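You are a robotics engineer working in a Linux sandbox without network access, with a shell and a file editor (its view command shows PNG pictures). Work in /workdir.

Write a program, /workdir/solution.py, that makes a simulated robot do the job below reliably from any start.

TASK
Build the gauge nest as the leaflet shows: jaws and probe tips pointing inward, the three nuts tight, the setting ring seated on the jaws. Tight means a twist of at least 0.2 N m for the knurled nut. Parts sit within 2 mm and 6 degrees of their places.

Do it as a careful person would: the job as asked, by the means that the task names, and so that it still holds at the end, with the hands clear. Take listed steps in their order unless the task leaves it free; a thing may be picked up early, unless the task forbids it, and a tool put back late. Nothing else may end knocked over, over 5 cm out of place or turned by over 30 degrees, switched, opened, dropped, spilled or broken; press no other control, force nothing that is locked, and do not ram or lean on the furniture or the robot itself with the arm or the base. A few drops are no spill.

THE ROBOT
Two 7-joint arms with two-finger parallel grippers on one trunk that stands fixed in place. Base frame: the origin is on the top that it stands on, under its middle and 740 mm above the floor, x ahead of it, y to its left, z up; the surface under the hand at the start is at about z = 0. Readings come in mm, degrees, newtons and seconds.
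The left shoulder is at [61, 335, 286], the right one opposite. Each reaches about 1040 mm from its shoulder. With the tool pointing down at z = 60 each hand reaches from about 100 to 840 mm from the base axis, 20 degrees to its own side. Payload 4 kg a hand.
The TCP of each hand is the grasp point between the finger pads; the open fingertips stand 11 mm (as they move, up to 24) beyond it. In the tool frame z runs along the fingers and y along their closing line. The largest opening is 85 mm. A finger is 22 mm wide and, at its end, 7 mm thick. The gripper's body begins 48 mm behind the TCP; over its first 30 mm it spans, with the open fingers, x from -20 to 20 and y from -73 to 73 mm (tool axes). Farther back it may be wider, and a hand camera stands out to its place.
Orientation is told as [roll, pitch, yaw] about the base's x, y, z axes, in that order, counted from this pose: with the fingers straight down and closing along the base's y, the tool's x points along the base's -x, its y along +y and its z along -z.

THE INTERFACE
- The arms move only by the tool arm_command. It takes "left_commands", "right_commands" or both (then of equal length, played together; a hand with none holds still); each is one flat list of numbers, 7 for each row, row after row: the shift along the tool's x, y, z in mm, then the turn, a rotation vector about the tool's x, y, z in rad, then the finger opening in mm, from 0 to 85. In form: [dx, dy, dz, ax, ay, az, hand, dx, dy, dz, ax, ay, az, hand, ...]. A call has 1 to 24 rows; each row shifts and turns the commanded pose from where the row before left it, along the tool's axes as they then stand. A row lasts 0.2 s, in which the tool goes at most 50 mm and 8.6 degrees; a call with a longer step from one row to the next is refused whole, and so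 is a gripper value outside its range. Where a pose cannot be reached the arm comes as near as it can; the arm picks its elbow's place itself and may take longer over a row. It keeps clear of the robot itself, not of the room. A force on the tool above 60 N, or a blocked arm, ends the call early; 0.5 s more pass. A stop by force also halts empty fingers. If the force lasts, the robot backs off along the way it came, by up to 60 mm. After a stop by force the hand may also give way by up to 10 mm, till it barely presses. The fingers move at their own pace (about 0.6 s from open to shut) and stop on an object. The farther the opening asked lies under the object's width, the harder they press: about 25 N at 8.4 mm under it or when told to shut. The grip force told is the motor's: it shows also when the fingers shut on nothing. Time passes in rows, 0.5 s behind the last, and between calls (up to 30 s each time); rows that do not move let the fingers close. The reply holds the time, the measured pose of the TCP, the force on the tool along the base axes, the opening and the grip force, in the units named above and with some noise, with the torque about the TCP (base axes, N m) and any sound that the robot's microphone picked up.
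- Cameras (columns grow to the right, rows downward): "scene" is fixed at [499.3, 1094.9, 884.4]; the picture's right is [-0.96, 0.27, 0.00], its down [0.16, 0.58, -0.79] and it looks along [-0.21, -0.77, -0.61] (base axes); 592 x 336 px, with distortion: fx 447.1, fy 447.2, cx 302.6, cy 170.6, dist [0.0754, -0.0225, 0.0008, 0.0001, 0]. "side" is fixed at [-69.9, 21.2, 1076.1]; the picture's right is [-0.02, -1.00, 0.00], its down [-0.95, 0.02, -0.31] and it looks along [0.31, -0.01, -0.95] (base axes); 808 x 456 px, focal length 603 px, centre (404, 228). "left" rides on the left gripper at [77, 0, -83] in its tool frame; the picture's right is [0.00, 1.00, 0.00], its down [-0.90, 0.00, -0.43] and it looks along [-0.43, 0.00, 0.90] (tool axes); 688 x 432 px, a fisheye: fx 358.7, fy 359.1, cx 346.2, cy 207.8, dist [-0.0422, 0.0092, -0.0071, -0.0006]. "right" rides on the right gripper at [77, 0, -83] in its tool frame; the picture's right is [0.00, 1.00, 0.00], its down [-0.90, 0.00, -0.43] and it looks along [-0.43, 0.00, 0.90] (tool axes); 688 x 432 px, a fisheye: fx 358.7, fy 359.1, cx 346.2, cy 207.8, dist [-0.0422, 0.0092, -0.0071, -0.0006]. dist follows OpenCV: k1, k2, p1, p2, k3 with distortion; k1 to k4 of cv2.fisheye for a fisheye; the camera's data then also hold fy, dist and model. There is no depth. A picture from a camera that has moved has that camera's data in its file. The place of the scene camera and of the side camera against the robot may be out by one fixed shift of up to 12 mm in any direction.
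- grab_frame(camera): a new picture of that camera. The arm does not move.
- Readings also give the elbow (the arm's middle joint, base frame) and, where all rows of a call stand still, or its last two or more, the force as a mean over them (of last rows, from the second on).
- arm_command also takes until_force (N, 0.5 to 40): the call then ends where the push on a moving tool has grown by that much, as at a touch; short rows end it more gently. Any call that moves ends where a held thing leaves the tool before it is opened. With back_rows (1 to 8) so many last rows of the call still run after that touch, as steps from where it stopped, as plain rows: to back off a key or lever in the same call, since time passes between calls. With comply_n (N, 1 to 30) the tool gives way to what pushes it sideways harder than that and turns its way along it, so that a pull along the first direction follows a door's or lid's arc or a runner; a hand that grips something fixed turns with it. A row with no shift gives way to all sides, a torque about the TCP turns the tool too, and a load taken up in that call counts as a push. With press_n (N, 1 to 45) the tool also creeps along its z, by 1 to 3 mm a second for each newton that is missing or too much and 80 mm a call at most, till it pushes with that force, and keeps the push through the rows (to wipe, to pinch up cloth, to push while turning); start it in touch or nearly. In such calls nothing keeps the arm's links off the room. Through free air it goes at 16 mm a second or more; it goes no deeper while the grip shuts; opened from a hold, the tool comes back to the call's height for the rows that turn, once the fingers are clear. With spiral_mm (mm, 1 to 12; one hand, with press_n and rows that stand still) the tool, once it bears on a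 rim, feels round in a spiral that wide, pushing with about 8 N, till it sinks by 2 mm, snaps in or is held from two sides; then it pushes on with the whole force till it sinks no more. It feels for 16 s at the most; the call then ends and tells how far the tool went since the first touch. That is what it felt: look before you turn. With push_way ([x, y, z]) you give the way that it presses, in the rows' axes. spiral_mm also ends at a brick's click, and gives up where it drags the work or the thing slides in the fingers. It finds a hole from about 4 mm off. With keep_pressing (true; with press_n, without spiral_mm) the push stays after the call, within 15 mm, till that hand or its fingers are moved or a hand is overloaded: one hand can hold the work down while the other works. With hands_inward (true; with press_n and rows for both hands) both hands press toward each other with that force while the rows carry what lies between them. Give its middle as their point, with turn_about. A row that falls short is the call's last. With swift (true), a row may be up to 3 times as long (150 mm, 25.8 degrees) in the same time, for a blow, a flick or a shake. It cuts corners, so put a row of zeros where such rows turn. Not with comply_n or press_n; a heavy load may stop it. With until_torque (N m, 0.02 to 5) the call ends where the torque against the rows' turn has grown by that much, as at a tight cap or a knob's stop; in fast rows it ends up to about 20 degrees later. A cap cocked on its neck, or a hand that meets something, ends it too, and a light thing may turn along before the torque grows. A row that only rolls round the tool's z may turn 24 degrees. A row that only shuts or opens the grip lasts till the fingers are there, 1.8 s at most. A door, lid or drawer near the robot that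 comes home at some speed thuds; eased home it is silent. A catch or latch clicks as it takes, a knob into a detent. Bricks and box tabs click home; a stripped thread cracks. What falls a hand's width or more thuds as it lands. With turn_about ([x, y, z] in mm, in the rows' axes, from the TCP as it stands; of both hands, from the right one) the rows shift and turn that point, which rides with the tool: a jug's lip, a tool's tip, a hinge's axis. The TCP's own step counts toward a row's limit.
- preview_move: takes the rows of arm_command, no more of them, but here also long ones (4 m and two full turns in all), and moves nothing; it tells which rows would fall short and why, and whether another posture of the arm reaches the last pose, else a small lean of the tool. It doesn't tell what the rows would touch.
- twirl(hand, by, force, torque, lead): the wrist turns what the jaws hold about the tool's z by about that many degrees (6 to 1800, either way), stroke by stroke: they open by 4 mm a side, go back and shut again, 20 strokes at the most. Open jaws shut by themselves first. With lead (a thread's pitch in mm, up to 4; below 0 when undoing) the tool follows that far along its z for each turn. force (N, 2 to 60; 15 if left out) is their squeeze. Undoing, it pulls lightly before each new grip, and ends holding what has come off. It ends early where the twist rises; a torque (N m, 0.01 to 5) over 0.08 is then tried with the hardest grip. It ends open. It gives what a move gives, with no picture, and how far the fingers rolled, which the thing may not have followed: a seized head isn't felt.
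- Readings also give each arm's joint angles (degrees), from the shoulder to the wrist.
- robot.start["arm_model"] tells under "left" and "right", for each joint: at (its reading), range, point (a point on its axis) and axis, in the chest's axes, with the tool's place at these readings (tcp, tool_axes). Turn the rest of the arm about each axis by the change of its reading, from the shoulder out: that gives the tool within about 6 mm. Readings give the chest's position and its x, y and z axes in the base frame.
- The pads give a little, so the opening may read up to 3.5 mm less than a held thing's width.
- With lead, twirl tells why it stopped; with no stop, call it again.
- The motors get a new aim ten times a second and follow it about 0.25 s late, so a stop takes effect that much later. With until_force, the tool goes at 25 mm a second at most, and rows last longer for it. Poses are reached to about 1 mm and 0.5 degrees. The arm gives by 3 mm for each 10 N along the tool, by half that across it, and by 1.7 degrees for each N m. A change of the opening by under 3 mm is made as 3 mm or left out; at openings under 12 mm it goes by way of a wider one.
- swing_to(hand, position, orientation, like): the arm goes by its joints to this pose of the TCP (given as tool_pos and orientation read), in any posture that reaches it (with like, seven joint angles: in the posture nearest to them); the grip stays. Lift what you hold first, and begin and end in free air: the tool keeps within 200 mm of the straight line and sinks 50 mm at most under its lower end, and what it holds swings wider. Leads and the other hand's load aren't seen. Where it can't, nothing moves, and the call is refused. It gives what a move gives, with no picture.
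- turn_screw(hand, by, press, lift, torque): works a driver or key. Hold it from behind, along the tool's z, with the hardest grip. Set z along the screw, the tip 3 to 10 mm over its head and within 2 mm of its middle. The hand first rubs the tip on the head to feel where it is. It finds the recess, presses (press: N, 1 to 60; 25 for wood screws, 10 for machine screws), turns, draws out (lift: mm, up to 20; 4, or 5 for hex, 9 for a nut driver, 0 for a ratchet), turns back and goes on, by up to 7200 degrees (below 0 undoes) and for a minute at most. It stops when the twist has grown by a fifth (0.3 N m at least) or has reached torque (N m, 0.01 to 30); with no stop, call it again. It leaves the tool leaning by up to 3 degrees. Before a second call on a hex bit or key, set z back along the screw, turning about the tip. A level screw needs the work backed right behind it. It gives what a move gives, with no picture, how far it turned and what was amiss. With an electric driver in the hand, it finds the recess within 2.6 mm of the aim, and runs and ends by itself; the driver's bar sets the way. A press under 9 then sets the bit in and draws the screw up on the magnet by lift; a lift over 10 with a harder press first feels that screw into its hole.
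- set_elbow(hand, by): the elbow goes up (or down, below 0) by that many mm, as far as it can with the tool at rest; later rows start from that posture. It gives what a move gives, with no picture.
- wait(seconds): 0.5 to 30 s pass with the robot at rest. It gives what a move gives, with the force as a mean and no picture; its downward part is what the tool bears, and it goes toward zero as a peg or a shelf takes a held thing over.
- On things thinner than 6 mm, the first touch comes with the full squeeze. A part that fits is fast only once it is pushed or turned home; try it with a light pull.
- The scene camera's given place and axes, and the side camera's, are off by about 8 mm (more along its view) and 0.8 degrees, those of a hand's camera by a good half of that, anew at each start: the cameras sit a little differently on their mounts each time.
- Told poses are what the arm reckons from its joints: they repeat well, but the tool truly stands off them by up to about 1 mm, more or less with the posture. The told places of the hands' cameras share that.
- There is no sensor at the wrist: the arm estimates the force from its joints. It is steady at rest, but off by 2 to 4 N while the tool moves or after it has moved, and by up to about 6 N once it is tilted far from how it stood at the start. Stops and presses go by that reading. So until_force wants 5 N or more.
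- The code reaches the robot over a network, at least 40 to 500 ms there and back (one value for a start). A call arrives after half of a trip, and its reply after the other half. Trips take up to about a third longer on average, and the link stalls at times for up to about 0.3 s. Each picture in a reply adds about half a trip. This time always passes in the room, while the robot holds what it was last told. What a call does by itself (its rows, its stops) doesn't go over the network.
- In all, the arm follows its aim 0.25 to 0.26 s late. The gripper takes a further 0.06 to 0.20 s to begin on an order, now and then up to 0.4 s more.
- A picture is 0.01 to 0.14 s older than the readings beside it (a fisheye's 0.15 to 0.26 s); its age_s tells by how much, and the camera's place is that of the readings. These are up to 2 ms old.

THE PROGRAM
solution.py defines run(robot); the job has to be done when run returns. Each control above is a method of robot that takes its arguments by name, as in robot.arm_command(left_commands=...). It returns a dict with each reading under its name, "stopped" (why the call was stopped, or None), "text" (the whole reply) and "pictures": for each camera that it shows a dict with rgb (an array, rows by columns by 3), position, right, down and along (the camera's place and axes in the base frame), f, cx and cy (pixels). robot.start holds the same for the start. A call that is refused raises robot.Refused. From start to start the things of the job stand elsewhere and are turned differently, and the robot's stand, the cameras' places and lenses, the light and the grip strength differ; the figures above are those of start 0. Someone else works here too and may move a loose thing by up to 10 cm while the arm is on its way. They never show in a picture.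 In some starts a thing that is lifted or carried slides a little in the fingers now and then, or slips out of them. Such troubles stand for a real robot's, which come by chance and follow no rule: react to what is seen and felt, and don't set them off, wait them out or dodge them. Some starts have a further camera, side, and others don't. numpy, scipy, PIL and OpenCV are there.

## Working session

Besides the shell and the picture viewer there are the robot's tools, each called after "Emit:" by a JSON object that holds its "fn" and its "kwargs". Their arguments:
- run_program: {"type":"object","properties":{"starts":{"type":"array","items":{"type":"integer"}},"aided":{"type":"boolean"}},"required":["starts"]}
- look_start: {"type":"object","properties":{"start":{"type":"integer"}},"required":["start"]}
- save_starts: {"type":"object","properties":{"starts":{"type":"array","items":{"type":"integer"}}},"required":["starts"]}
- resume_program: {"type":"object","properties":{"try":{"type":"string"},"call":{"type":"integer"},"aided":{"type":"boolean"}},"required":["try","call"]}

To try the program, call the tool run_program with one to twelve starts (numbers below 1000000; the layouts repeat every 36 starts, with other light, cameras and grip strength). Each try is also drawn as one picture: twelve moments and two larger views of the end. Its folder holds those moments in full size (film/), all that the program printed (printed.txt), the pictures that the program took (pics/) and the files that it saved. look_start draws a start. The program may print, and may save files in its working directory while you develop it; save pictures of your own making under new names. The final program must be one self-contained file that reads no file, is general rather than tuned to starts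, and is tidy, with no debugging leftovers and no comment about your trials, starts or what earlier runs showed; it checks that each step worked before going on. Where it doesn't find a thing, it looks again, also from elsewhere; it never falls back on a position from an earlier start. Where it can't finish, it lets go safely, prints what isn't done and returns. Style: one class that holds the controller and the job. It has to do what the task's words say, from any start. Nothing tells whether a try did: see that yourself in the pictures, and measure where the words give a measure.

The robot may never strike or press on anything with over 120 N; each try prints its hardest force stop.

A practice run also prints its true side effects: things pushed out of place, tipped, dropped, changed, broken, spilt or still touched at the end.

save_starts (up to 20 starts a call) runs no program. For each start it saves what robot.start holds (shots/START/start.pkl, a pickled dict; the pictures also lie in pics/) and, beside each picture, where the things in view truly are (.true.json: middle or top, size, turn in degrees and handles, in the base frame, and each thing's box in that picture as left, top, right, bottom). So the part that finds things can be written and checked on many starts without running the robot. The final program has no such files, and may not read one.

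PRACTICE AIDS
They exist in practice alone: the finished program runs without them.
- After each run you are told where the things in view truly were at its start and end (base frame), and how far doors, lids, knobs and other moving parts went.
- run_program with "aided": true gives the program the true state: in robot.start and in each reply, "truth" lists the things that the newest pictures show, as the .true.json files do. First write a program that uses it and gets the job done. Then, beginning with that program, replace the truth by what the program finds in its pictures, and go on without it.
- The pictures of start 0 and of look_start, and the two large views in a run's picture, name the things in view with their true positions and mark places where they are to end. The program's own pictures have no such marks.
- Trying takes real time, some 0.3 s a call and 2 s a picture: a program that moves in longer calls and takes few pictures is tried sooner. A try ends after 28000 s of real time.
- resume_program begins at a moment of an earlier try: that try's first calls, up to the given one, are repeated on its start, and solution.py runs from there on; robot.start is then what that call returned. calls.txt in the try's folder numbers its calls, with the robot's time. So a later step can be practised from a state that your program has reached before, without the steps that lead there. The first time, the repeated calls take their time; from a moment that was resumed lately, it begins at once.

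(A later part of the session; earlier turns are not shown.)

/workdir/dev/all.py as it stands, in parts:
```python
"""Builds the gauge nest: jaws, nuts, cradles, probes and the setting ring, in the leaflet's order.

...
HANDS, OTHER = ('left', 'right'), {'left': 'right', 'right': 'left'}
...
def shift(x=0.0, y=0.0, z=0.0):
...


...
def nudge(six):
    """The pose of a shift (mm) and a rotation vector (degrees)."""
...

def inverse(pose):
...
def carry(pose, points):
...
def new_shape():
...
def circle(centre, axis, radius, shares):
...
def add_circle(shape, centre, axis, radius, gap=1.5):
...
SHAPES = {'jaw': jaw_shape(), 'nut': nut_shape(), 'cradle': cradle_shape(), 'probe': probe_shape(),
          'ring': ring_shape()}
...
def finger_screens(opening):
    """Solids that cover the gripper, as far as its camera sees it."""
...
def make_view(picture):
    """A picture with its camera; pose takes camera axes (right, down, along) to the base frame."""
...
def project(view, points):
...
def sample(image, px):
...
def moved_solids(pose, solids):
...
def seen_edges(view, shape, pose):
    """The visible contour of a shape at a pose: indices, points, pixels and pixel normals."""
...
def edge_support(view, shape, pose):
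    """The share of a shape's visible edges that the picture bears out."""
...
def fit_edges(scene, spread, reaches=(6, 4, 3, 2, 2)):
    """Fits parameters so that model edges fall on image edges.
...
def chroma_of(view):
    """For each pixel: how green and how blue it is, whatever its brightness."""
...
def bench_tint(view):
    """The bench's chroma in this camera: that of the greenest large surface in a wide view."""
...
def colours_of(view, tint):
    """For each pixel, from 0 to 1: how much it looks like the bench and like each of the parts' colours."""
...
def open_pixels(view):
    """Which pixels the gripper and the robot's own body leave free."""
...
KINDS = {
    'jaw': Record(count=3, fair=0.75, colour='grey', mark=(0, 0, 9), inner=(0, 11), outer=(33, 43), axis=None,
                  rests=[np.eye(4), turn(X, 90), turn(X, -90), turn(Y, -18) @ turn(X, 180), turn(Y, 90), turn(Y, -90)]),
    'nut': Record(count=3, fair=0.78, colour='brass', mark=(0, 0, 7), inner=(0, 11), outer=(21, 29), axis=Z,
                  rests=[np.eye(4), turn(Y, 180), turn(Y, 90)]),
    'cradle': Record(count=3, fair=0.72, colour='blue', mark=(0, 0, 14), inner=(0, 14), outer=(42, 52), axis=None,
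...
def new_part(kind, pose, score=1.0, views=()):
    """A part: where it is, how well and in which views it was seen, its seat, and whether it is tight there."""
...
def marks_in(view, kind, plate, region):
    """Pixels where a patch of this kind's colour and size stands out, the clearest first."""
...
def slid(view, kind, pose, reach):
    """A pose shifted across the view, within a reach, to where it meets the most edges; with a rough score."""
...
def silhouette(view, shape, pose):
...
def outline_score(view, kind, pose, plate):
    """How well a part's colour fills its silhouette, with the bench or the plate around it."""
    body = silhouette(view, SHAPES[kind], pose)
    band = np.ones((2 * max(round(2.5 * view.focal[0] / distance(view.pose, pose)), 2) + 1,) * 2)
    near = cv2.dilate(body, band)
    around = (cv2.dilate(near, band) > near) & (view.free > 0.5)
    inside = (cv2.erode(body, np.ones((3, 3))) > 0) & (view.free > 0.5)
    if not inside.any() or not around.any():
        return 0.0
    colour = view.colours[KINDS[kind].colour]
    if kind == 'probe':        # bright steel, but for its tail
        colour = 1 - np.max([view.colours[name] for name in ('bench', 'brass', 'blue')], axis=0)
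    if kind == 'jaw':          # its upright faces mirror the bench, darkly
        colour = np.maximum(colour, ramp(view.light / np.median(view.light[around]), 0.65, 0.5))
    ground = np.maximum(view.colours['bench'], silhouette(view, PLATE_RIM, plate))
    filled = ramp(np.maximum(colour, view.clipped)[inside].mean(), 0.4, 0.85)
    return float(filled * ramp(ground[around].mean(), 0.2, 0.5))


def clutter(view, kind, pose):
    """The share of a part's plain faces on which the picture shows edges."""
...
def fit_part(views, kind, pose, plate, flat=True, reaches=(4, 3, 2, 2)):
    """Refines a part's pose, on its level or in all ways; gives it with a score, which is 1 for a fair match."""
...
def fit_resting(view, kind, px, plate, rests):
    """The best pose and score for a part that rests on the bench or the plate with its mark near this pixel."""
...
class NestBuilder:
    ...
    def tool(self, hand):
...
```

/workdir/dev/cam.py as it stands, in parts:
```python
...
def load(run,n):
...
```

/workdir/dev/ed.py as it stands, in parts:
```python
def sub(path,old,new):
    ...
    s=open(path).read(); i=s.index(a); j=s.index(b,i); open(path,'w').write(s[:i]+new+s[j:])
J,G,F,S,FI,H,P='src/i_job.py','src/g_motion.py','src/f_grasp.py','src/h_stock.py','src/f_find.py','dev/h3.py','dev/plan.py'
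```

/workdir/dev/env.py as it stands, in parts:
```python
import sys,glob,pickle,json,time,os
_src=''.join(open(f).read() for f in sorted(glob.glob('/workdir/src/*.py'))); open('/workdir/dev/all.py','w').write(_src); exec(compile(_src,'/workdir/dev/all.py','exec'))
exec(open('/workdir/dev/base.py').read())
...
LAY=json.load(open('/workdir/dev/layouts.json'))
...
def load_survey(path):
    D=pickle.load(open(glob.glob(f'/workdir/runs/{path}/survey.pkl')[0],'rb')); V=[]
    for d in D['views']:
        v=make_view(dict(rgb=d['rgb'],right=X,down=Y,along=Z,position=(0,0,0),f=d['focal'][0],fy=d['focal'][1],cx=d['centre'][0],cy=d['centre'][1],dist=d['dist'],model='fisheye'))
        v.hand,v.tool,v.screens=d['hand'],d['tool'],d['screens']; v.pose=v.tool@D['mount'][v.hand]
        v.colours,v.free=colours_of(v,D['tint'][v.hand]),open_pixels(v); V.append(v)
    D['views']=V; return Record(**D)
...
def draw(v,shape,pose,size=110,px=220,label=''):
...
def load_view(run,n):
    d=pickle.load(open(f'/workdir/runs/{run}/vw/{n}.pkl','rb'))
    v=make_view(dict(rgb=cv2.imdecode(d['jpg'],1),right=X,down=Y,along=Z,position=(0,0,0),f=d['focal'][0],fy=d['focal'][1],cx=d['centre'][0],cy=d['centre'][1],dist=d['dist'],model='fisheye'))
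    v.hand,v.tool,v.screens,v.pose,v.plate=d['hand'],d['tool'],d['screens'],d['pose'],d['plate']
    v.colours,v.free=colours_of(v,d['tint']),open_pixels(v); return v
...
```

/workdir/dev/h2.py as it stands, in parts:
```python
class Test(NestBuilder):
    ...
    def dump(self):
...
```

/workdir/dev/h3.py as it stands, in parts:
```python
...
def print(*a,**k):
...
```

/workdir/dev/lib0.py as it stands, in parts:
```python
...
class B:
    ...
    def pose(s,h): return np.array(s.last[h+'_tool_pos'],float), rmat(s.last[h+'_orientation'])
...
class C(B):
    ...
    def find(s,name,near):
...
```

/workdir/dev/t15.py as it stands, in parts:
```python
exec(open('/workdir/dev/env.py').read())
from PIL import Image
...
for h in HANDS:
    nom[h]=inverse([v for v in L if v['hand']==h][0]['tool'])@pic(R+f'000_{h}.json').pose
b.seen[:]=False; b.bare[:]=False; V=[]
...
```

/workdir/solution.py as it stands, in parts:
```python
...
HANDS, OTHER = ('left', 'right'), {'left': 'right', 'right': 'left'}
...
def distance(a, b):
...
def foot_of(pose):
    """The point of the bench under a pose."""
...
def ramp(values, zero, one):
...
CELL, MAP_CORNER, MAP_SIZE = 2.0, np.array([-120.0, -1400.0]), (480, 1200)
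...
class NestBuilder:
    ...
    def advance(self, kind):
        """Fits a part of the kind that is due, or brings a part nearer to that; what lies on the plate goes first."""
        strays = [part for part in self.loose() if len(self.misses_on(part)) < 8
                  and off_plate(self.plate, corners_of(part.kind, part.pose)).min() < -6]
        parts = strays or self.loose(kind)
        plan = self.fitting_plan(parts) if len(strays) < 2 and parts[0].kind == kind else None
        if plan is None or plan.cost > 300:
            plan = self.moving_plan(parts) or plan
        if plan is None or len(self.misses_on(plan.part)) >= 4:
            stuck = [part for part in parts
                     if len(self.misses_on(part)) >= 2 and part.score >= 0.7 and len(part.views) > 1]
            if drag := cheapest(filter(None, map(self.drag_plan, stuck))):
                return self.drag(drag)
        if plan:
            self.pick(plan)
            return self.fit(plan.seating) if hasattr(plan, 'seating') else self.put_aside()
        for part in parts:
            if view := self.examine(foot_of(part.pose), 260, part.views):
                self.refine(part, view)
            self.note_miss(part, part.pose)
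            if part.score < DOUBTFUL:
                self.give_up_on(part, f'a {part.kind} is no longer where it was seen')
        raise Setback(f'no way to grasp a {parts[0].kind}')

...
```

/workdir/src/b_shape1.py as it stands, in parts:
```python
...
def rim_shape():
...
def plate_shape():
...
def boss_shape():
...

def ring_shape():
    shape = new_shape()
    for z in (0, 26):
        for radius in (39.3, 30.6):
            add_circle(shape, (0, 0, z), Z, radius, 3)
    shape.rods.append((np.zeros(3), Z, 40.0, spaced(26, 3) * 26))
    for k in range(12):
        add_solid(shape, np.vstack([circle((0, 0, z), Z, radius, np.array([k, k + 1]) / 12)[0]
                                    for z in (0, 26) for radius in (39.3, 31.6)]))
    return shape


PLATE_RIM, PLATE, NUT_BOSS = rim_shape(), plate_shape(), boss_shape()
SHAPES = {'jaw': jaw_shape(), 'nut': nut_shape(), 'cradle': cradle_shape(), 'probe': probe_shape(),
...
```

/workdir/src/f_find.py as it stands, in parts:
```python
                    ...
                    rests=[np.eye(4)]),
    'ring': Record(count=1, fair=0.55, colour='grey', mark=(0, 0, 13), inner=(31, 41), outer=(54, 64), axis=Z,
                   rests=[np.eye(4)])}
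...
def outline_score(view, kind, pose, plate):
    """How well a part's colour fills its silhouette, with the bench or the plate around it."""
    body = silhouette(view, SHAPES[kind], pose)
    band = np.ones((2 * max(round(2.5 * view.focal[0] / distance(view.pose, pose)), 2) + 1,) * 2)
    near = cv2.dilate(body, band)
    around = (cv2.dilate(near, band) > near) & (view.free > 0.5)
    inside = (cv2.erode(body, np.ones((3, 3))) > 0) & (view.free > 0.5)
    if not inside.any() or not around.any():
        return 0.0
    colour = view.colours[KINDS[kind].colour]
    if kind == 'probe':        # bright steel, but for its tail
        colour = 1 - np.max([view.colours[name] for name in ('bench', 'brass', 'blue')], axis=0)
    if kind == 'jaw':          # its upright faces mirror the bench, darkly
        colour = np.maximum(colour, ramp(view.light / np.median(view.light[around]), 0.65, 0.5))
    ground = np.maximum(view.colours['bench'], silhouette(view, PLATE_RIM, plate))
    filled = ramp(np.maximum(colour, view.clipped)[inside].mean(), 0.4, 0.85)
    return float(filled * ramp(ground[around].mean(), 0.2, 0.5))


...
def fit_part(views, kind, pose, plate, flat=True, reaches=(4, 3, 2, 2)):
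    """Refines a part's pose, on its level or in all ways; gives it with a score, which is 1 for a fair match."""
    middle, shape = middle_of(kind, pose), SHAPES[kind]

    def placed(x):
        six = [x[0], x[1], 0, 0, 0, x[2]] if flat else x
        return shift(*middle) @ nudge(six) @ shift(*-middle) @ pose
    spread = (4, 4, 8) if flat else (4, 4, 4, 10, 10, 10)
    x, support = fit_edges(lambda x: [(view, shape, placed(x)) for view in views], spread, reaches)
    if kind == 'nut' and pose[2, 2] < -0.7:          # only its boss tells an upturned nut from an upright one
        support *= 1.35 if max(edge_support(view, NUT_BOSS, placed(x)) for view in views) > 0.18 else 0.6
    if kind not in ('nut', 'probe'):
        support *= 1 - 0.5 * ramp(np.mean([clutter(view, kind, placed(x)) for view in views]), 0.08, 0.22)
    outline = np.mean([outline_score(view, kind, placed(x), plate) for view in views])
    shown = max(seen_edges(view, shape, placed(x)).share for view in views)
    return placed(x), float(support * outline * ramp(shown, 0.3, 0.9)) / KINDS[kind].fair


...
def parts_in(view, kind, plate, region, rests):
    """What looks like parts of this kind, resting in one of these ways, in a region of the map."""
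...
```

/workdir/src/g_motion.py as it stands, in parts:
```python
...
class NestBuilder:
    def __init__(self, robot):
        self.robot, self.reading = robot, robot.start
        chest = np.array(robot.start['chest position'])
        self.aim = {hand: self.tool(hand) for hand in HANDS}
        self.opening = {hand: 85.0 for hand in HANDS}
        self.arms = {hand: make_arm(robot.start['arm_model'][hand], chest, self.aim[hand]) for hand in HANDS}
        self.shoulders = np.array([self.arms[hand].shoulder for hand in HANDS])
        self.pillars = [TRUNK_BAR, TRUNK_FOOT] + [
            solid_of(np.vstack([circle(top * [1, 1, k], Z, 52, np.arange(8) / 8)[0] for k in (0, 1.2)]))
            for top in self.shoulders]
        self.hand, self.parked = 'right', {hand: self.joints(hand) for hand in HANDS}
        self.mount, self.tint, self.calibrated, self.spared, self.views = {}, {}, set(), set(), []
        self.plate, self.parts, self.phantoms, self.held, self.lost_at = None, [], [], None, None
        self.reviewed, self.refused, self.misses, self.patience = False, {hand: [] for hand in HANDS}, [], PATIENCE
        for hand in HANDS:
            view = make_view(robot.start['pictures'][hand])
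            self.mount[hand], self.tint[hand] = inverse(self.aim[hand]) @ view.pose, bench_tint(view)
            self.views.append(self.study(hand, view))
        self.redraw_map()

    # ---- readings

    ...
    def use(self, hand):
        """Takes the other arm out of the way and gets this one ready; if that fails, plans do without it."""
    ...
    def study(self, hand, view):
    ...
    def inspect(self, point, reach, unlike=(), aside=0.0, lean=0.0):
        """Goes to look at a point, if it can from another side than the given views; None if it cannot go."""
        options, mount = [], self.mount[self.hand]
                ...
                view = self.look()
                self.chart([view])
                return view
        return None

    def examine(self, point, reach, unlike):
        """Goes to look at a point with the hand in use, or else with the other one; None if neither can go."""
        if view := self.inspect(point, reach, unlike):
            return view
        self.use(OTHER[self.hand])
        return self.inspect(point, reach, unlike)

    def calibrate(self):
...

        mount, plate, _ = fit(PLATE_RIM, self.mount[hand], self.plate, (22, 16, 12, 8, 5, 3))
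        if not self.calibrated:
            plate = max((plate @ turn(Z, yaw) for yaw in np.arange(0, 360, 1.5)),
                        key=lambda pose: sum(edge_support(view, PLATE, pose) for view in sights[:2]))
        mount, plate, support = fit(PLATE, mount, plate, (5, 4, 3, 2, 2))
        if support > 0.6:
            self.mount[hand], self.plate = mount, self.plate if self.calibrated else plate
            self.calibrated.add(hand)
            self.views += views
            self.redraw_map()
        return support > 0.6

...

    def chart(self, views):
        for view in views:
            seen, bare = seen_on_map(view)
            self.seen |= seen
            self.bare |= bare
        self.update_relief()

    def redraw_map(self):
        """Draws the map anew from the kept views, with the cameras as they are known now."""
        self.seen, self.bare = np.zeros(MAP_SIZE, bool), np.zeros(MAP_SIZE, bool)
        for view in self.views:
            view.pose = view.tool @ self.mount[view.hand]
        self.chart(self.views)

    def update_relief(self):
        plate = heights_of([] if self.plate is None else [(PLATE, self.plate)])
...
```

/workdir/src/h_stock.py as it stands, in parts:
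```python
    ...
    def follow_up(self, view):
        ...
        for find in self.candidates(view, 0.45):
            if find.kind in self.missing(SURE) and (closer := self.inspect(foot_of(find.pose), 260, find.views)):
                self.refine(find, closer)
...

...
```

```bash
cd /workdir && cat > dev/t17.py <<'E'
exec(open('/workdir/dev/env.py').read())
from PIL import Image
BORE=new_shape(); add_circle(BORE,(0,0,26),Z,30.6,1.5)
rows=[]; ims=[]
runs=[r for r in sorted(os.listdir('/workdir/runs')) if r[:3] in('022','023','028','029','030','031','032','041','044','047')]
def pic(f):
    d=json.load(open(f)); d['rgb']=np.array(Image.open(f[:-5]+'.png').convert('RGB')); return make_view(d)
half=int(sys.argv[1])
for run in runs[half::2]:
    L=LAY[str(int(run.split('start')[1])%36)]; plate=shift(*L['plate'])
    ring=[t for t in L['things'] if t['name']=='setting ring'][0]['centre']
    T={'ring':shift(*ring[:2]),'race':plate@shift(-75,698),'thumb':plate@shift(-85,1033)}
    R=f'/workdir/runs/{run}/pics/'
    try: tint={h:bench_tint(pic(R+f'000_{h}.json')) for h in HANDS}
    except Exception: continue
    for f in sorted(glob.glob(R+'*.json'),key=lambda f:int(f.split('/')[-1].split('_')[0])):
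        h=f.split('_')[-1][:-5]; n=int(f.split('/')[-1].split('_')[0])
        if h not in HANDS: continue
        d=json.load(open(f)); eye=np.array(d['position']); v=None
        for name,P in T.items():
            ray=P[:3,3]-eye; r=np.linalg.norm(ray)
            if r>620 or ray@d['along']<0.66*r or -ray[2]<0.55*r or (name=='ring' and n>150 and r>230): continue
            if v is None:
                v=pic(f); v.hand=h
                c,s=np.cos(np.radians(25.5)),np.sin(np.radians(25.5)); M=shift(77,0,-83); M[:3,:3]=np.array([[0,1,0],[-c,0,-s],[-s,0,c]]).T
                v.screens=moved_solids(v.pose@inverse(M),finger_screens(85 if n<60 or r<230 else 40)); v.colours,v.free=colours_of(v,tint[h]),open_pixels(v)
            k='nut' if name=='thumb' else 'ring'
            if seen_edges(v,SHAPES[k],P).share<.75: continue
            P=slid(v,k,P,16)[0]; p,sc=fit_part([v],k,P,plate,flat=False); p,sc=fit_part([v],k,p,plate)
            sup=fit_edges(lambda x:[(v,SHAPES[k],p@nudge([*x,0,0,0,0]))],(1,1),(2,2))[1]
            o=outline_score(v,k,p,plate); KINDS['jaw'].colour; S=SHAPES['jaw']; SHAPES['jaw']=SHAPES['ring']; o2=outline_score(v,'jaw',p,plate); SHAPES['jaw']=S
            rows.append(dict(run=run,n=n,name=name,r=r,sc=sc,sup=sup,o=o,o2=o2,cl=clutter(v,k,p),bore=edge_support(v,BORE,p),im=draw(v,SHAPES[k],p,size=int(130*430/r) if k=='ring' else 60,px=130)))
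pickle.dump(rows,open(f'/tmp/ring{half}.pkl','wb'))
E
(OMP_NUM_THREADS=1 timeout 560 python3 dev/t17.py 0 & OMP_NUM_THREADS=1 timeout 560 python3 dev/t17.py 1; wait); python3 - <<'E'
import pickle,numpy as np
R=sum((pickle.load(open(f'/tmp/ring{h}.pkl','rb')) for h in (0,1)),[])
for name in('ring','race','thumb'):
  for lo,hi in((0,230),(230,400),(400,500),(500,620)):
    S=[r for r in R if r['name']==name and lo<r['r']<=hi]
    if S:
        print(name,lo,hi,len(S))
        for k in('sc','sup','o','o2','cl','bore'): print('   ',k,np.percentile([r[k] for r in S],[0,5,15,50,85,95,100]).round(2))
E
```

```text
ring 0 230 200
    sc [0.   0.16 0.44 0.83 1.17 1.38 1.64]
    sup [0.04 0.31 0.48 0.7  0.79 0.84 0.91]
    o [0.   0.27 0.42 0.76 0.95 1.   1.  ]
    o2 [0.   0.59 0.81 1.   1.   1.   1.  ]
    cl [0.   0.   0.01 0.02 0.05 0.18 0.21]
    bore [0.   0.3  0.64 0.98 1.   1.   1.  ]
ring 230 400 161
    sc [0.   0.19 0.35 0.75 1.31 1.54 1.7 ]
    sup [0.06 0.5  0.62 0.73 0.84 0.89 0.94]
    o [0.   0.15 0.28 0.67 0.99 1.   1.  ]
    o2 [0.   0.68 0.8  0.99 1.   1.   1.  ]
    cl [0.   0.   0.01 0.04 0.1  0.14 0.2 ]
    bore [0.05 0.67 0.92 1.   1.   1.   1.  ]
ring 400 500 137
    sc [0.21 0.36 0.58 1.1  1.55 1.6  1.73]
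    sup [0.6  0.66 0.71 0.81 0.87 0.89 0.95]
    o [0.15 0.36 0.52 0.91 1.   1.   1.  ]
    o2 [0.58 0.89 0.99 1.   1.   1.   1.  ]
    cl [0.   0.   0.   0.04 0.14 0.2  0.36]
    bore [0.76 0.95 0.98 1.   1.   1.   1.  ]
ring 500 620 45
    sc [0.14 0.23 0.33 0.54 0.85 1.01 1.23]
    sup [0.58 0.62 0.68 0.78 0.89 0.92 0.93]
    o [0.14 0.23 0.31 0.59 0.91 1.   1.  ]
    o2 [0.79 0.94 0.96 1.   1.   1.   1.  ]
    cl [0.04 0.05 0.07 0.14 0.25 0.34 0.42]
    bore [0.75 0.82 0.95 1.   1.   1.   1.  ]
race 0 230 1
    sc [0. 0. 0. 0. 0. 0. 0.]
    sup [0.5 0.5 0.5 0.5 0.5 0.5 0.5]
    o [0. 0. 0. 0. 0. 0. 0.]
    o2 [1. 1. 1. 1. 1. 1. 1.]
    cl [0.18 0.18 0.18 0.18 0.18 0.18 0.18]
    bore [0.26 0.26 0.26 0.26 0.26 0.26 0.26]
race 230 400 35
    sc [0.   0.02 0.09 0.28 0.42 0.51 0.57]
    sup [0.41 0.51 0.53 0.57 0.66 0.7  0.72]
    o [0.   0.02 0.12 0.58 0.86 0.98 1.  ]
    o2 [1. 1. 1. 1. 1. 1. 1.]
    cl [0.15 0.17 0.19 0.36 0.44 0.52 0.55]
    bore [0.09 0.11 0.18 0.26 0.34 0.38 0.51]
race 400 500 67
    sc [0.05 0.18 0.25 0.42 0.55 0.74 1.22]
    sup [0.41 0.48 0.51 0.6  0.67 0.71 0.74]
    o [0.06 0.31 0.42 0.72 0.97 1.   1.  ]
    o2 [1. 1. 1. 1. 1. 1. 1.]
    cl [0.01 0.09 0.15 0.25 0.42 0.49 0.53]
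    bore [0.25 0.28 0.34 0.42 0.51 0.58 0.67]
race 500 620 27
    sc [0.   0.07 0.11 0.23 0.35 0.41 0.43]
    sup [0.19 0.35 0.56 0.65 0.75 0.76 0.8 ]
    o [0.   0.12 0.21 0.36 0.47 0.67 0.86]
    o2 [0.   0.88 1.   1.   1.   1.   1.  ]
    cl [0.04 0.13 0.15 0.19 0.25 0.26 0.31]
    bore [0.16 0.23 0.33 0.46 0.55 0.61 0.64]
thumb 0 230 2
    sc [0. 0. 0. 0. 0. 0. 0.]
    sup [0.88 0.88 0.88 0.91 0.93 0.94 0.94]
    o [0. 0. 0. 0. 0. 0. 0.]
    o2 [0. 0. 0. 0. 0. 0. 0.]
    cl [0.01 0.01 0.02 0.02 0.03 0.03 0.03]
    bore [0.11 0.11 0.12 0.13 0.14 0.14 0.15]
thumb 230 400 27
    sc [0. 0. 0. 0. 0. 0. 0.]
    sup [0.54 0.59 0.71 0.83 0.88 0.91 0.92]
    o [0. 0. 0. 0. 0. 0. 0.]
    o2 [0. 0. 0. 0. 0. 0. 0.]
    cl [0.   0.   0.   0.   0.03 0.12 0.14]
    bore [0.   0.01 0.01 0.03 0.06 0.1  0.26]
thumb 400 500 32
    sc [0. 0. 0. 0. 0. 0. 0.]
    sup [0.46 0.49 0.6  0.77 0.87 0.91 0.95]
    o [0. 0. 0. 0. 0. 0. 0.]
    o2 [0. 0. 0. 0. 0. 0. 0.]
    cl [0.   0.   0.   0.   0.   0.07 0.17]
    bore [0.   0.01 0.01 0.04 0.06 0.13 0.22]
thumb 500 620 16
    sc [0. 0. 0. 0. 0. 0. 0.]
    sup [0.86 0.86 0.88 0.91 0.95 0.95 0.95]
    o [0. 0. 0. 0. 0. 0. 0.]
    o2 [0. 0. 0. 0. 0. 0. 0.]
    cl [0. 0. 0. 0. 0. 0. 0.]
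    bore [0.16 0.17 0.22 0.25 0.32 0.35 0.39]
```

```bash
cd /workdir && cat dev/ed.py; grep -n "redraw_map" -r src dev/*.py | grep -v "^dev/all\|^dev/crop" ; python3 - <<'E'
exec(open('dev/ed.py').read())
import re
def rep(f,a,b):
    s=open(f).read(); assert s.count(a)==1,(f,a,s.count(a)); open(f,'w').write(s.replace(a,b))
rep('src/b_shape1.py',"def ring_shape():","def bore_shape():\n    shape = new_shape()\n    add_circle(shape, (0, 0, 26), Z, 30.6)\n    return shape\n\n\ndef ring_shape():")
rep('src/b_shape1.py',"PLATE_RIM, PLATE, NUT_BOSS = rim_shape(), plate_shape(), boss_shape()","PLATE_RIM, PLATE, NUT_BOSS, RING_BORE = rim_shape(), plate_shape(), boss_shape(), bore_shape()")
rep('src/f_find.py',"    if kind == 'jaw':          # its upright faces mirror the bench, darkly","    if kind in ('jaw', 'ring'):          # their upright faces mirror the bench, darkly")
rep('src/f_find.py',"    if kind == 'probe':        # bright steel, but for its tail","    if kind == 'probe':                  # bright steel, but for its tail")
rep('src/f_find.py',"    if kind not in ('nut', 'probe'):\n","    if kind == 'ring':                               # only its plain bore tells it from other rings of its size\n        support *= ramp(max(edge_support(view, RING_BORE, placed(x)) for view in views), 0.5, 0.8)\n    if kind in ('jaw', 'cradle'):\n")
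rep('src/f_find.py',"count=1, fair=0.55,","count=1, fair=0.65,")
G='src/g_motion.py'; H='src/h_stock.py'
import glob
def any_rep(a,b):
    fs=[f for f in glob.glob('src/*.py') if a in open(f).read()]; assert len(fs)==1,(a,fs); rep(fs[0],a,b)
any_rep("""            self.views.append(self.study(hand, view))
        self.redraw_map()
""","""            self.views.append(self.study(hand, view))
        self.seen, self.bare = np.zeros(MAP_SIZE, bool), np.zeros(MAP_SIZE, bool)
        self.chart(self.views)
""")
any_rep("""                self.chart([view])
                return view
        return None
""","""                if self.hand in self.calibrated or not self.calibrated:
                    self.chart([view])
                return view
        return None

    def look_closely(self, point, unlike):
        return self.inspect(point, 260, unlike) or self.inspect(point, 260, unlike, lean=35)
""")
any_rep('''    def examine(self, point, reach, unlike):
        """Goes to look at a point with the hand in use, or else with the other one; None if neither can go."""
        if view := self.inspect(point, reach, unlike):
            return view
        self.use(OTHER[self.hand])
        return self.inspect(point, reach, unlike)
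''','''    def examine(self, point, unlike):
        """Looks closely at a point with either hand, or gives None; a look from afar may show a clear way there."""
        for hand in (self.hand, OTHER[self.hand]):
            self.use(hand)
            if view := self.look_closely(point, unlike):
                return view
            if self.inspect(point, 430, lean=20) and (view := self.look_closely(point, unlike)):
                return view
        return None
''')
any_rep("self.examine(foot_of(part.pose), 260, part.views)","self.examine(foot_of(part.pose), part.views)")
any_rep("(closer := self.inspect(foot_of(find.pose), 260, find.views))","(closer := self.look_closely(foot_of(find.pose), find.views))")
any_rep("""            self.mount[hand], self.plate = mount, self.plate if self.calibrated else plate
            self.calibrated.add(hand)
            self.views += views
            self.redraw_map()
""","""            if not self.calibrated:
                self.plate, self.seen[:], self.bare[:] = plate, False, False
            self.mount[hand] = mount
            self.calibrated.add(hand)
            self.views += views
            self.chart(self.views)
""")
any_rep('''    def chart(self, views):
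        for view in views:
''','''    def chart(self, views):
        """Adds what the views show to the map, with the cameras as they are known now."""
        for view in views:
            view.pose = view.tool @ self.mount[view.hand]
''')
any_rep('''    def redraw_map(self):
        """Draws the map anew from the kept views, with the cameras as they are known now."""
        self.seen, self.bare = np.zeros(MAP_SIZE, bool), np.zeros(MAP_SIZE, bool)
        for view in self.views:
            view.pose = view.tool @ self.mount[view.hand]
        self.chart(self.views)

''','')
E
python3 dev/build.py; diff final_047.py solution.py | grep -c '^[<>]'; awk 'length > 120' solution.py
cat > dev/t18.py <<'E'
exec(open('/workdir/dev/env.py').read())
from PIL import Image
rows=[]
runs=[r for r in sorted(os.listdir('/workdir/runs')) if r[:3] in('022','023','028','029','030','031','032','041','044','047')]
def pic(f):
    d=json.load(open(f)); d['rgb']=np.array(Image.open(f[:-5]+'.png').convert('RGB')); return make_view(d)
half=int(sys.argv[1]); t0=time.time()
for run in runs[::-1][half::2]:
    if time.time()-t0>500: break
    L=LAY[str(int(run.split('start')[1])%36)]; plate=shift(*L['plate'])
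    ring=[t for t in L['things'] if t['name']=='setting ring'][0]['centre']
    R=f'/workdir/runs/{run}/pics/'
    try: tint={h:bench_tint(pic(R+f'000_{h}.json')) for h in HANDS}
    except Exception: continue
    for f in sorted(glob.glob(R+'*.json'),key=lambda f:int(f.split('/')[-1].split('_')[0])):
        h=f.split('_')[-1][:-5]; n=int(f.split('/')[-1].split('_')[0])
        if h not in HANDS or n>90 or json.load(open(f))['position'][2]<235: continue
        v=pic(f); v.hand=h
        c,s=np.cos(np.radians(25.5)),np.sin(np.radians(25.5)); M=shift(77,0,-83); M[:3,:3]=np.array([[0,1,0],[-c,0,-s],[-s,0,c]]).T
        v.screens=moved_solids(v.pose@inverse(M),finger_screens(85)); v.colours,v.free=colours_of(v,tint[h]),open_pixels(v)
        P=shift(*ring[:2]); ray=P[:3,3]-v.pose[:3,3]
        F=parts_in(v,'ring',plate,np.ones(MAP_SIZE,bool),KINDS['ring'].rests)
        hit=[p.score for p in F if distance(p.pose,P)<25]
        if np.linalg.norm(ray)<580 and -ray[2]>.68*np.linalg.norm(ray) and seen_edges(v,SHAPES['ring'],P).share>.9: rows.append(dict(run=run,n=n,name='true',sc=max(hit,default=0),im=draw(v,SHAPES['ring'],P,size=150,px=130,label=f'{run[9:]} {n}')))
        for p in F:
            if distance(p.pose,P)>=25 and p.score>.3: rows.append(dict(run=run,n=n,name='false',sc=p.score,at=(p.pose[:2,3]-plate[:2,3]).round(),im=draw(v,SHAPES['ring'],p.pose,size=150,px=130,label=f'{p.score:.2f}')))
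pickle.dump(rows,open(f'/tmp/ringb{half}.pkl','wb'))
E
(OMP_NUM_THREADS=1 timeout 570 python3 dev/t18.py 0 & OMP_NUM_THREADS=1 timeout 570 python3 dev/t18.py 1; wait); python3 - <<'E'
import pickle,numpy as np,cv2
R=sum((pickle.load(open(f'/tmp/ringb{h}.pkl','rb')) for h in (0,1)),[])
T=sorted([r for r in R if r['name']=='true'],key=lambda r:r['sc']); F=sorted([r for r in R if r['name']=='false'],key=lambda r:-r['sc'])
print(len({r['run'] for r in R}),len(T),np.percentile([r['sc'] for r in T],[0,2,5,15,50,85,100]).round(2))
print([(r['run'],r['n'],round(r['sc'],2)) for r in T[:10]])
print([(r['run'],r['n'],round(r['sc'],2),r['at']) for r in F[:10]])
pad=lambda I:np.hstack((I+[0*T[0]['im']]*10)[:10])
cv2.imwrite('/workdir/v/a.png',np.vstack([pad([r['im'] for r in T]),pad([r['im'] for r in F])]))
E
```

```text
def sub(path,old,new):
    s=open(path).read(); assert s.count(old)==1,(path,old[:40],s.count(old)); open(path,'w').write(s.replace(old,new))
def between(path,a,b,new):
    s=open(path).read(); i=s.index(a); j=s.index(b,i); open(path,'w').write(s[:i]+new+s[j:])
J,G,F,S,FI,H,P='src/i_job.py','src/g_motion.py','src/f_grasp.py','src/h_stock.py','src/f_find.py','dev/h3.py','dev/plan.py'
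src/g_motion.py:29:        self.redraw_map()
src/g_motion.py:294:            self.redraw_map()
src/g_motion.py:317:    def redraw_map(self):
dev/h3.py:21:        d={k:v for k,v in vars(s).items() if k not in('n0','redraw_map','robot','reading','views','relief','phantoms')}
dev/h3.py:113:    b.redraw_map=b.update_relief; b.misses=getattr(b,'misses',[]); b.patience=40; b.spared=set()
2127 lines
61
86 220 [0.   0.   0.04 0.74 1.11 1.31 1.42]
[('041_start101', 15, 0), ('030_start69', 58, 0), ('030_start65', 71, 0), ('022_start40', 0, 0), ('022_start13', 11, 0), ('031_start70', 21, 0), ('023_start46', 0, 0), ('022_start39', 84, 0), ('023_start46', 17, 0.0), ('022_start30', 18, 0.03)]
[('031_start70', 0, 0.73, array([ 49., 320.])), ('041_start105', 9, 0.71, array([ 51., 307.])), ('030_start64', 0, 0.62, array([ 54., 312.])), ('022_start30', 0, 0.54, array([ 58., 310.])), ('030_start69', 9, 0.49, array([ 54., 312.])), ('023_start45', 10, 0.45, array([ 56., 316.])), ('031_start76', 0, 0.44, array([ 56., 319.])), ('041_start108', 0, 0.44, array([ 55., 309.])), ('044_start134', 0, 0.43, array([-71., 694.])), ('044_start127', 7, 0.41, array([ 59., 317.]))]
```

View /workdir/v/a.png

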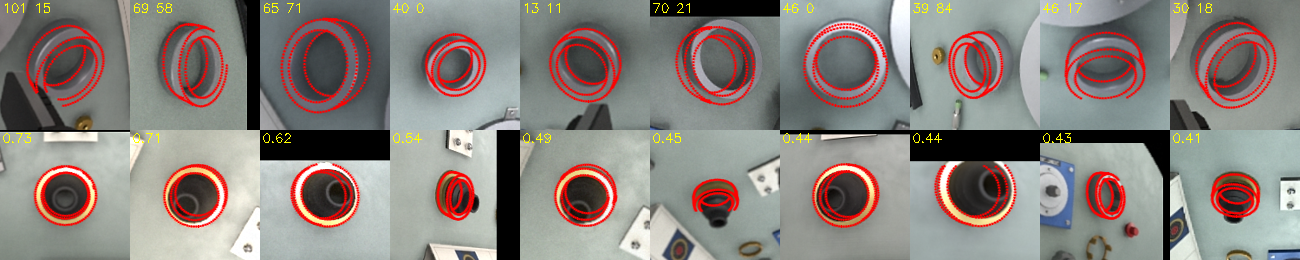

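```bash
cd /workdir && python3 - <<'E'
exec(open('dev/ed.py').read())
sub(FI,"""    filled = ramp(np.maximum(colour, view.clipped)[inside].mean(), 0.4, 0.85)
""","""    glare = view.clipped & ((view.colours['brass'] < 0.2) | (kind != 'ring'))
    filled = ramp(np.maximum(colour, glare)[inside].mean(), 0.4, 0.85)
""")
E
cat > dev/t19.py <<'E'
exec(open('/workdir/dev/env.py').read())
from PIL import Image
Rw=sum((pickle.load(open(f'/tmp/ringb{h}.pkl','rb')) for h in (0,1)),[])
def pic(f):
    d=json.load(open(f)); d['rgb']=np.array(Image.open(f[:-5]+'.png').convert('RGB')); return make_view(d)
for r in sorted([r for r in Rw if r['name']=='false'],key=lambda r:-r['sc'])[:8]+sorted([r for r in Rw if r['name']=='true'],key=lambda r:r['sc'])[:22]:
    run=r['run']; L=LAY[str(int(run.split('start')[1])%36)]; plate=shift(*L['plate']); R=f'/workdir/runs/{run}/pics/'
    ring=[t for t in L['things'] if t['name']=='setting ring'][0]['centre']
    for f in glob.glob(R+'%03d_[lr]*.json'%r['n']):
        h=f.split('_')[-1][:-5]; v=pic(f); v.hand=h
        c,s=np.cos(np.radians(25.5)),np.sin(np.radians(25.5)); M=shift(77,0,-83); M[:3,:3]=np.array([[0,1,0],[-c,0,-s],[-s,0,c]]).T
        v.screens=moved_solids(v.pose@inverse(M),finger_screens(85)); v.colours,v.free=colours_of(v,bench_tint(pic(R+f'000_{h}.json'))),open_pixels(v)
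        P=shift(*ring[:2]) if r['name']=='true' else plate@shift(*r['at'])
        if seen_edges(v,SHAPES['ring'],P).share<.6: continue
        p,sc=fit_resting(v,'ring',project(v,carry(P,(0,0,13))),plate,KINDS['ring'].rests)
        mk=marks_in(v,'ring',plate,np.ones(MAP_SIZE,bool))
        d=[round(float(np.linalg.norm(m-project(v,carry(P,(0,0,13)))))) for m in mk]
        top=project(v,carry(P if p is None else p,circle((0,0,26),Z,35,np.arange(40)/40)[0]))
        print(r['name'],run,r['n'],h,round(r['sc'],2),'now',round(sc,2),'mark',(int(np.argmin(d)),min(d)) if d else None,'brass %.2f grey %.2f'%(sample(v.colours['brass'],top).mean(),sample(v.colours['grey'],top).mean()))
E
python3 dev/t19.py
```

```text
false 031_start70 0 left 0.73 now 0.12 mark (8, 13) brass 0.56 grey 0.20
false 031_start70 0 right 0.73 now 0.53 mark (6, 57) brass 0.20 grey 0.44
false 041_start105 9 right 0.71 now 0.38 mark (6, 13) brass 0.48 grey 0.18
false 030_start64 0 left 0.62 now 0.43 mark (0, 10) brass 0.26 grey 0.49
false 022_start30 0 left 0.54 now 0.42 mark (1, 12) brass 0.20 grey 0.48
false 022_start30 0 right 0.54 now 0.26 mark (3, 8) brass 0.34 grey 0.26
false 030_start69 9 right 0.49 now 0.31 mark (5, 6) brass 0.28 grey 0.51
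false 023_start45 10 right 0.45 now 0.25 mark (8, 8) brass 0.37 grey 0.22
false 031_start76 0 left 0.44 now 0.27 mark (8, 12) brass 0.64 grey 0.00
false 031_start76 0 right 0.44 now 0.28 mark (2, 45) brass 0.17 grey 0.28
false 041_start108 0 left 0.44 now 0.24 mark (0, 15) brass 0.34 grey 0.39
false 041_start108 0 right 0.44 now 0.56 mark (1, 82) brass 0.54 grey 0.32
true 041_start101 15 right 0 now 0.0 mark (0, 5) brass 0.00 grey 1.00
true 030_start69 58 right 0 now 0.0 mark (0, 4) brass 0.00 grey 0.96
true 030_start65 71 right 0 now 0.0 mark (0, 5) brass 0.00 grey 1.00
true 022_start40 0 right 0 now 0.0 mark (0, 5) brass 0.00 grey 0.97
true 022_start13 11 right 0 now 0.0 mark (0, 6) brass 0.00 grey 1.00
true 031_start70 21 right 0 now 0.0 mark (0, 14) brass 0.00 grey 1.00
true 023_start46 0 right 0 now 0.0 mark (0, 5) brass 0.00 grey 1.00
true 022_start39 84 left 0 now 0.0 mark (0, 9) brass 0.00 grey 0.77
true 023_start46 17 right 0.0 now 0.01 mark (0, 5) brass 0.00 grey 0.99
true 022_start30 18 right 0.03 now 0.0 mark (0, 3) brass 0.00 grey 1.00
true 030_start65 80 left 0.04 now 0.05 mark (0, 5) brass 0.00 grey 1.00
true 023_start46 21 right 0.04 now 0.0 mark (0, 3) brass 0.00 grey 1.00
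true 023_start46 13 right 0.05 now 0.02 mark (0, 6) brass 0.00 grey 1.00
true 030_start65 55 right 0.1 now 0.36 mark (0, 1) brass 0.00 grey 1.00
true 022_start30 14 right 0.1 now 0.15 mark (0, 4) brass 0.00 grey 1.00
true 030_start66 18 right 0.14 now 0.15 mark (0, 1) brass 0.00 grey 1.00
true 022_start13 7 right 0.15 now 0.18 mark (0, 5) brass 0.00 grey 1.00
true 023_start46 51 right 0.17 now 0.17 mark (0, 3) brass 0.00 grey 1.00
true 032_start78 12 right 0.19 now 0.19 mark (0, 3) brass 0.00 grey 1.00
true 030_start69 0 right 0.23 now 0.2 mark (0, 1) brass 0.00 grey 1.00
true 032_start78 20 right 0.33 now 0.32 mark (0, 0) brass 0.00 grey 1.00
true 047_start114 13 right 0.4 now 0.34 mark (0, 1) brass 0.00 grey 1.00
```

```bash
cd /workdir && python3 - <<'E'
s=open('dev/t19.py').read()
s=s.replace("sorted([r for r in Rw if r['name']=='false'],key=lambda r:-r['sc'])[:8]+","").replace("[:22]","[:20]")
s=s[:s.index("        p,sc=fit_resting")]+'''        p=slid(v,'ring',P,16)[0]; p=fit_part([v],'ring',p,plate)[0]; kind='ring'; view=v
        sup=fit_edges(lambda x:[(v,SHAPES['ring'],p@nudge([*x,0,0,0,0]))],(1,1),(2,2))[1]
        body = silhouette(view, SHAPES[kind], p)
        band = np.ones((2 * max(round(2.5 * view.focal[0] / distance(view.pose, p)), 2) + 1,) * 2)
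        near = cv2.dilate(body, band)
        around = (cv2.dilate(near, band) > near) & (view.free > 0.5)
        ch=chroma_of(v)-bench_tint(pic(R+f'000_{h}.json'))
        print(run,r['n'],h,'sup %.2f bore %.2f out %.2f ground %.2f'%(sup,edge_support(v,RING_BORE,p),outline_score(v,kind,p,plate),v.colours['bench'][around].mean()),np.median(ch[around],0).round(3))
        ims.append(np.vstack([draw(v,new_shape(),p,size=170,px=130) if 0 else cv2.resize(cv2.getRectSubPix(x,(170,170),tuple(map(float,project(v,p[:3,3])))),(130,130)) for x in (bgr(v),cv2.merge([(255*v.colours['bench']).astype(np.uint8)]*3))]))
cv2.imwrite('v/a.png',np.vstack([np.hstack(ims[:10]),np.hstack(ims[10:20])]))
'''
open('dev/t20.py','w').write(s.replace("def pic","ims=[]\ndef pic"))
E
python3 dev/t20.py
```

```text
041_start101 15 right sup 0.41 bore 0.49 out 0.77 ground 0.96 [0. 0.]
030_start69 58 right sup 0.37 bore 0.45 out 0.96 ground 1.00 [0. 0.]
030_start65 71 right sup 0.38 bore 0.48 out 0.92 ground 1.00 [0.   0.01]
022_start40 0 right sup 0.47 bore 0.48 out 1.00 ground 1.00 [-0.  0.]
022_start13 11 right sup 0.39 bore 0.40 out 0.97 ground 0.99 [0.01 0.  ]
031_start70 21 right sup 0.41 bore 0.46 out 1.00 ground 0.97 [-0.01 -0.01]
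023_start46 0 right sup 0.40 bore 0.46 out 1.00 ground 0.93 [-0.02 -0.01]
022_start39 84 left sup 0.37 bore 0.46 out 0.88 ground 1.00 [0.   0.02]
023_start46 17 right sup 0.42 bore 0.49 out 1.00 ground 0.88 [-0. -0.]
022_start30 18 right sup 0.42 bore 0.50 out 1.00 ground 1.00 [-0.   -0.01]
030_start65 80 left sup 0.38 bore 0.53 out 0.94 ground 1.00 [0. 0.]
023_start46 21 right sup 0.38 bore 0.49 out 1.00 ground 0.59 [-0.04 -0.01]
023_start46 13 right sup 0.43 bore 0.51 out 1.00 ground 0.69 [-0.03 -0.01]
030_start65 55 right sup 0.42 bore 0.50 out 0.93 ground 1.00 [0.   0.01]
022_start30 14 right sup 0.43 bore 0.57 out 0.94 ground 0.99 [-0. -0.]
030_start66 18 right sup 0.43 bore 0.57 out 1.00 ground 1.00 [-0.01 -0.  ]
022_start13 7 right sup 0.49 bore 0.57 out 1.00 ground 1.00 [0.01 0.02]
023_start46 51 right sup 0.54 bore 0.56 out 1.00 ground 0.89 [-0. -0.]
032_start78 12 right sup 0.59 bore 0.56 out 1.00 ground 0.86 [-0.03 -0.01]
030_start69 0 right sup 0.47 bore 0.59 out 1.00 ground 1.00 [-0. -0.]
```

View /workdir/v/a.png

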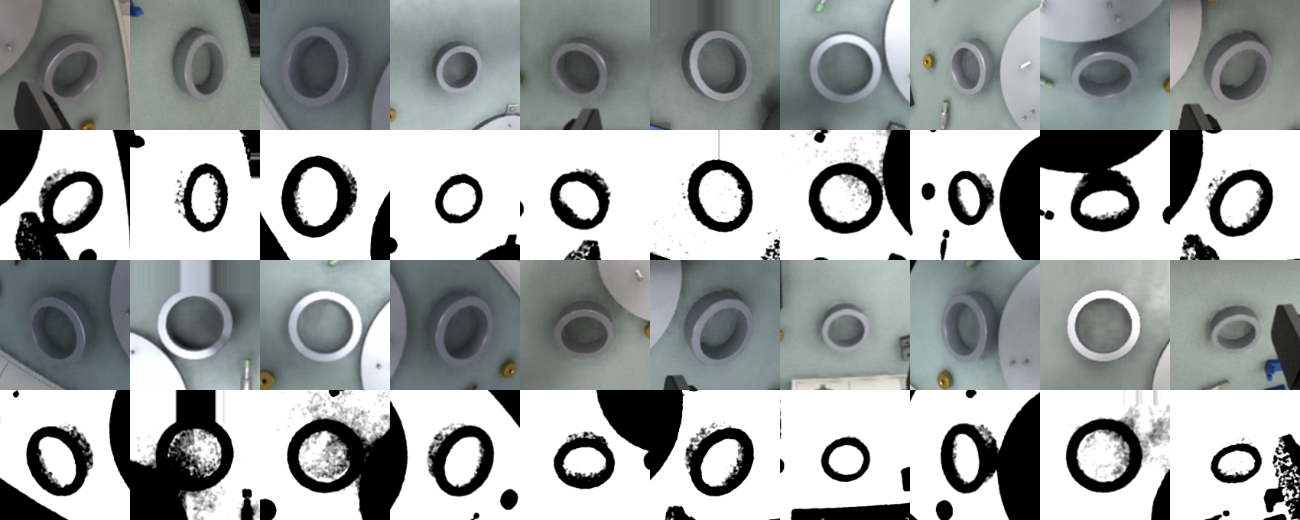

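```bash
cd /workdir && cat > dev/t21.py <<'E'
exec(open('/workdir/dev/env.py').read())
rows=[]
runs=[r for r in sorted(os.listdir('/workdir/runs')) if r[:3] in('022','023','028','029','030','031','032','042','043','045','046','048') and os.path.isdir(f'/workdir/runs/{r}/vw')]
half=int(sys.argv[1]); t0=time.time()
for run in runs[::-1][half::2]:
    if time.time()-t0>500: break
    L=LAY[str(int(run.split('start')[1])%36)]
    ring=[t for t in L['things'] if t['name']=='setting ring'][0]['centre']
    ns=sorted(int(f[:-4]) for f in os.listdir(f'/workdir/runs/{run}/vw')); D={}
    for n in ns:
        d=pickle.load(open(f'/workdir/runs/{run}/vw/{n}.pkl','rb')); d.pop('jpg'); D[n]=d
    mount={d['hand']:inverse(d['tool'])@d['pose'] for d in D.values()}; plate=D[ns[-1]]['plate']
    for n in ns:
        d=D[n]; P=shift(*ring[:2]); ray=P[:3,3]-d['pose'][:3,3]; r=np.linalg.norm(ray)
        T=[t for t in d['truth'] or [] if t['name']=='setting ring']
        if T and (np.linalg.norm(np.array(T[0]['centre'])-ring)>3): continue
        survey=n<70 and d['pose'][2,3]>235
        if not survey and not(r<215 and ray@d['pose'][:3,2]>.93*r and any(p.kind=='ring' and p.seat is None and distance(p.pose,P)<10 for p in d['parts'])): continue
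        v=load_view(run,n); v.pose=v.tool@mount[v.hand]
        if survey:
            F=parts_in(v,'ring',plate,np.ones(MAP_SIZE,bool),KINDS['ring'].rests)
        else:
            p,s=fit_part([v],'ring',P,plate,reaches=(8,5,3,2,2)); F=[new_part('ring',p,s)]
        hit=[p for p in F if distance(p.pose,P)<25]
        if r<580 and -ray[2]>.68*r and seen_edges(v,SHAPES['ring'],P).share>(.9 if survey else .6):
            p=hit[0].pose if hit else P
            sup=fit_edges(lambda x:[(v,SHAPES['ring'],p@nudge([*x,0,0,0,0]))],(1,1),(2,2))[1]
            rows.append(dict(run=run,n=n,name='true' if survey else 'close',sc=max([p.score for p in hit],default=0),sup=sup,bore=edge_support(v,RING_BORE,p),o=outline_score(v,'ring',p,plate),im=draw(v,SHAPES['ring'],p,size=int(130*430/r),px=130,label=f'{run[9:]} {n}')))
        for p in F:
            if distance(p.pose,P)>=25 and p.score>.3: rows.append(dict(run=run,n=n,name='false',sc=p.score,at=(p.pose[:2,3]-plate[:2,3]).round(),im=draw(v,SHAPES['ring'],p.pose,size=150,px=130,label=f'{p.score:.2f}')))
pickle.dump(rows,open(f'/tmp/ringc{half}.pkl','wb'))
E
cat > dev/t22.py <<'E'
import pickle,numpy as np,cv2
R=sum((pickle.load(open(f'/tmp/ringc{h}.pkl','rb')) for h in (0,1)),[]); I=[]
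for name in('true','close','false'):
    T=sorted([r for r in R if r['name']==name],key=lambda r:r['sc']*(-1 if name=='false' else 1))
    print(name,len({r['run'] for r in T}),len(T),np.percentile([r['sc'] for r in T],[0,2,5,15,50,85,100]).round(2))
    for r in T[:8]: print('  ',{k:(round(v,2) if isinstance(v,float) else v) for k,v in r.items() if k not in('im','name')})
    I.append(np.hstack(([r['im'] for r in T]+[0*T[0]['im']]*10)[:10]))
cv2.imwrite('/workdir/v/a.png',np.vstack(I))
E
(OMP_NUM_THREADS=1 timeout 570 python3 dev/t21.py 0 & OMP_NUM_THREADS=1 timeout 570 python3 dev/t21.py 1; wait); python3 dev/t22.py
```

```text
Traceback (most recent call last):
  File "/workdir/dev/t21.py", line 15, in <module>
    T=[t for t in d['truth'] or [] if t['name']=='setting ring']
                  ~^^^^^^^^^
KeyError: 'truth'
Traceback (most recent call last):
  File "/workdir/dev/t21.py", line 15, in <module>
    T=[t for t in d['truth'] or [] if t['name']=='setting ring']
                  ~^^^^^^^^^
KeyError: 'truth'
Traceback (most recent call last):
  File "/workdir/dev/t22.py", line 2, in <module>
    R=sum((pickle.load(open(f'/tmp/ringc{h}.pkl','rb')) for h in (0,1)),[]); I=[]
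  File "/workdir/dev/t22.py", line 2, in <genexpr>
    R=sum((pickle.load(open(f'/tmp/ringc{h}.pkl','rb')) for h in (0,1)),[]); I=[]
                       ~~~~^^^^^^^^^^^^^^^^^^^^^^^^^^^
FileNotFoundError: [Errno 2] No such file or directory: '/tmp/ringc0.pkl'
```

View /workdir/v/a.png

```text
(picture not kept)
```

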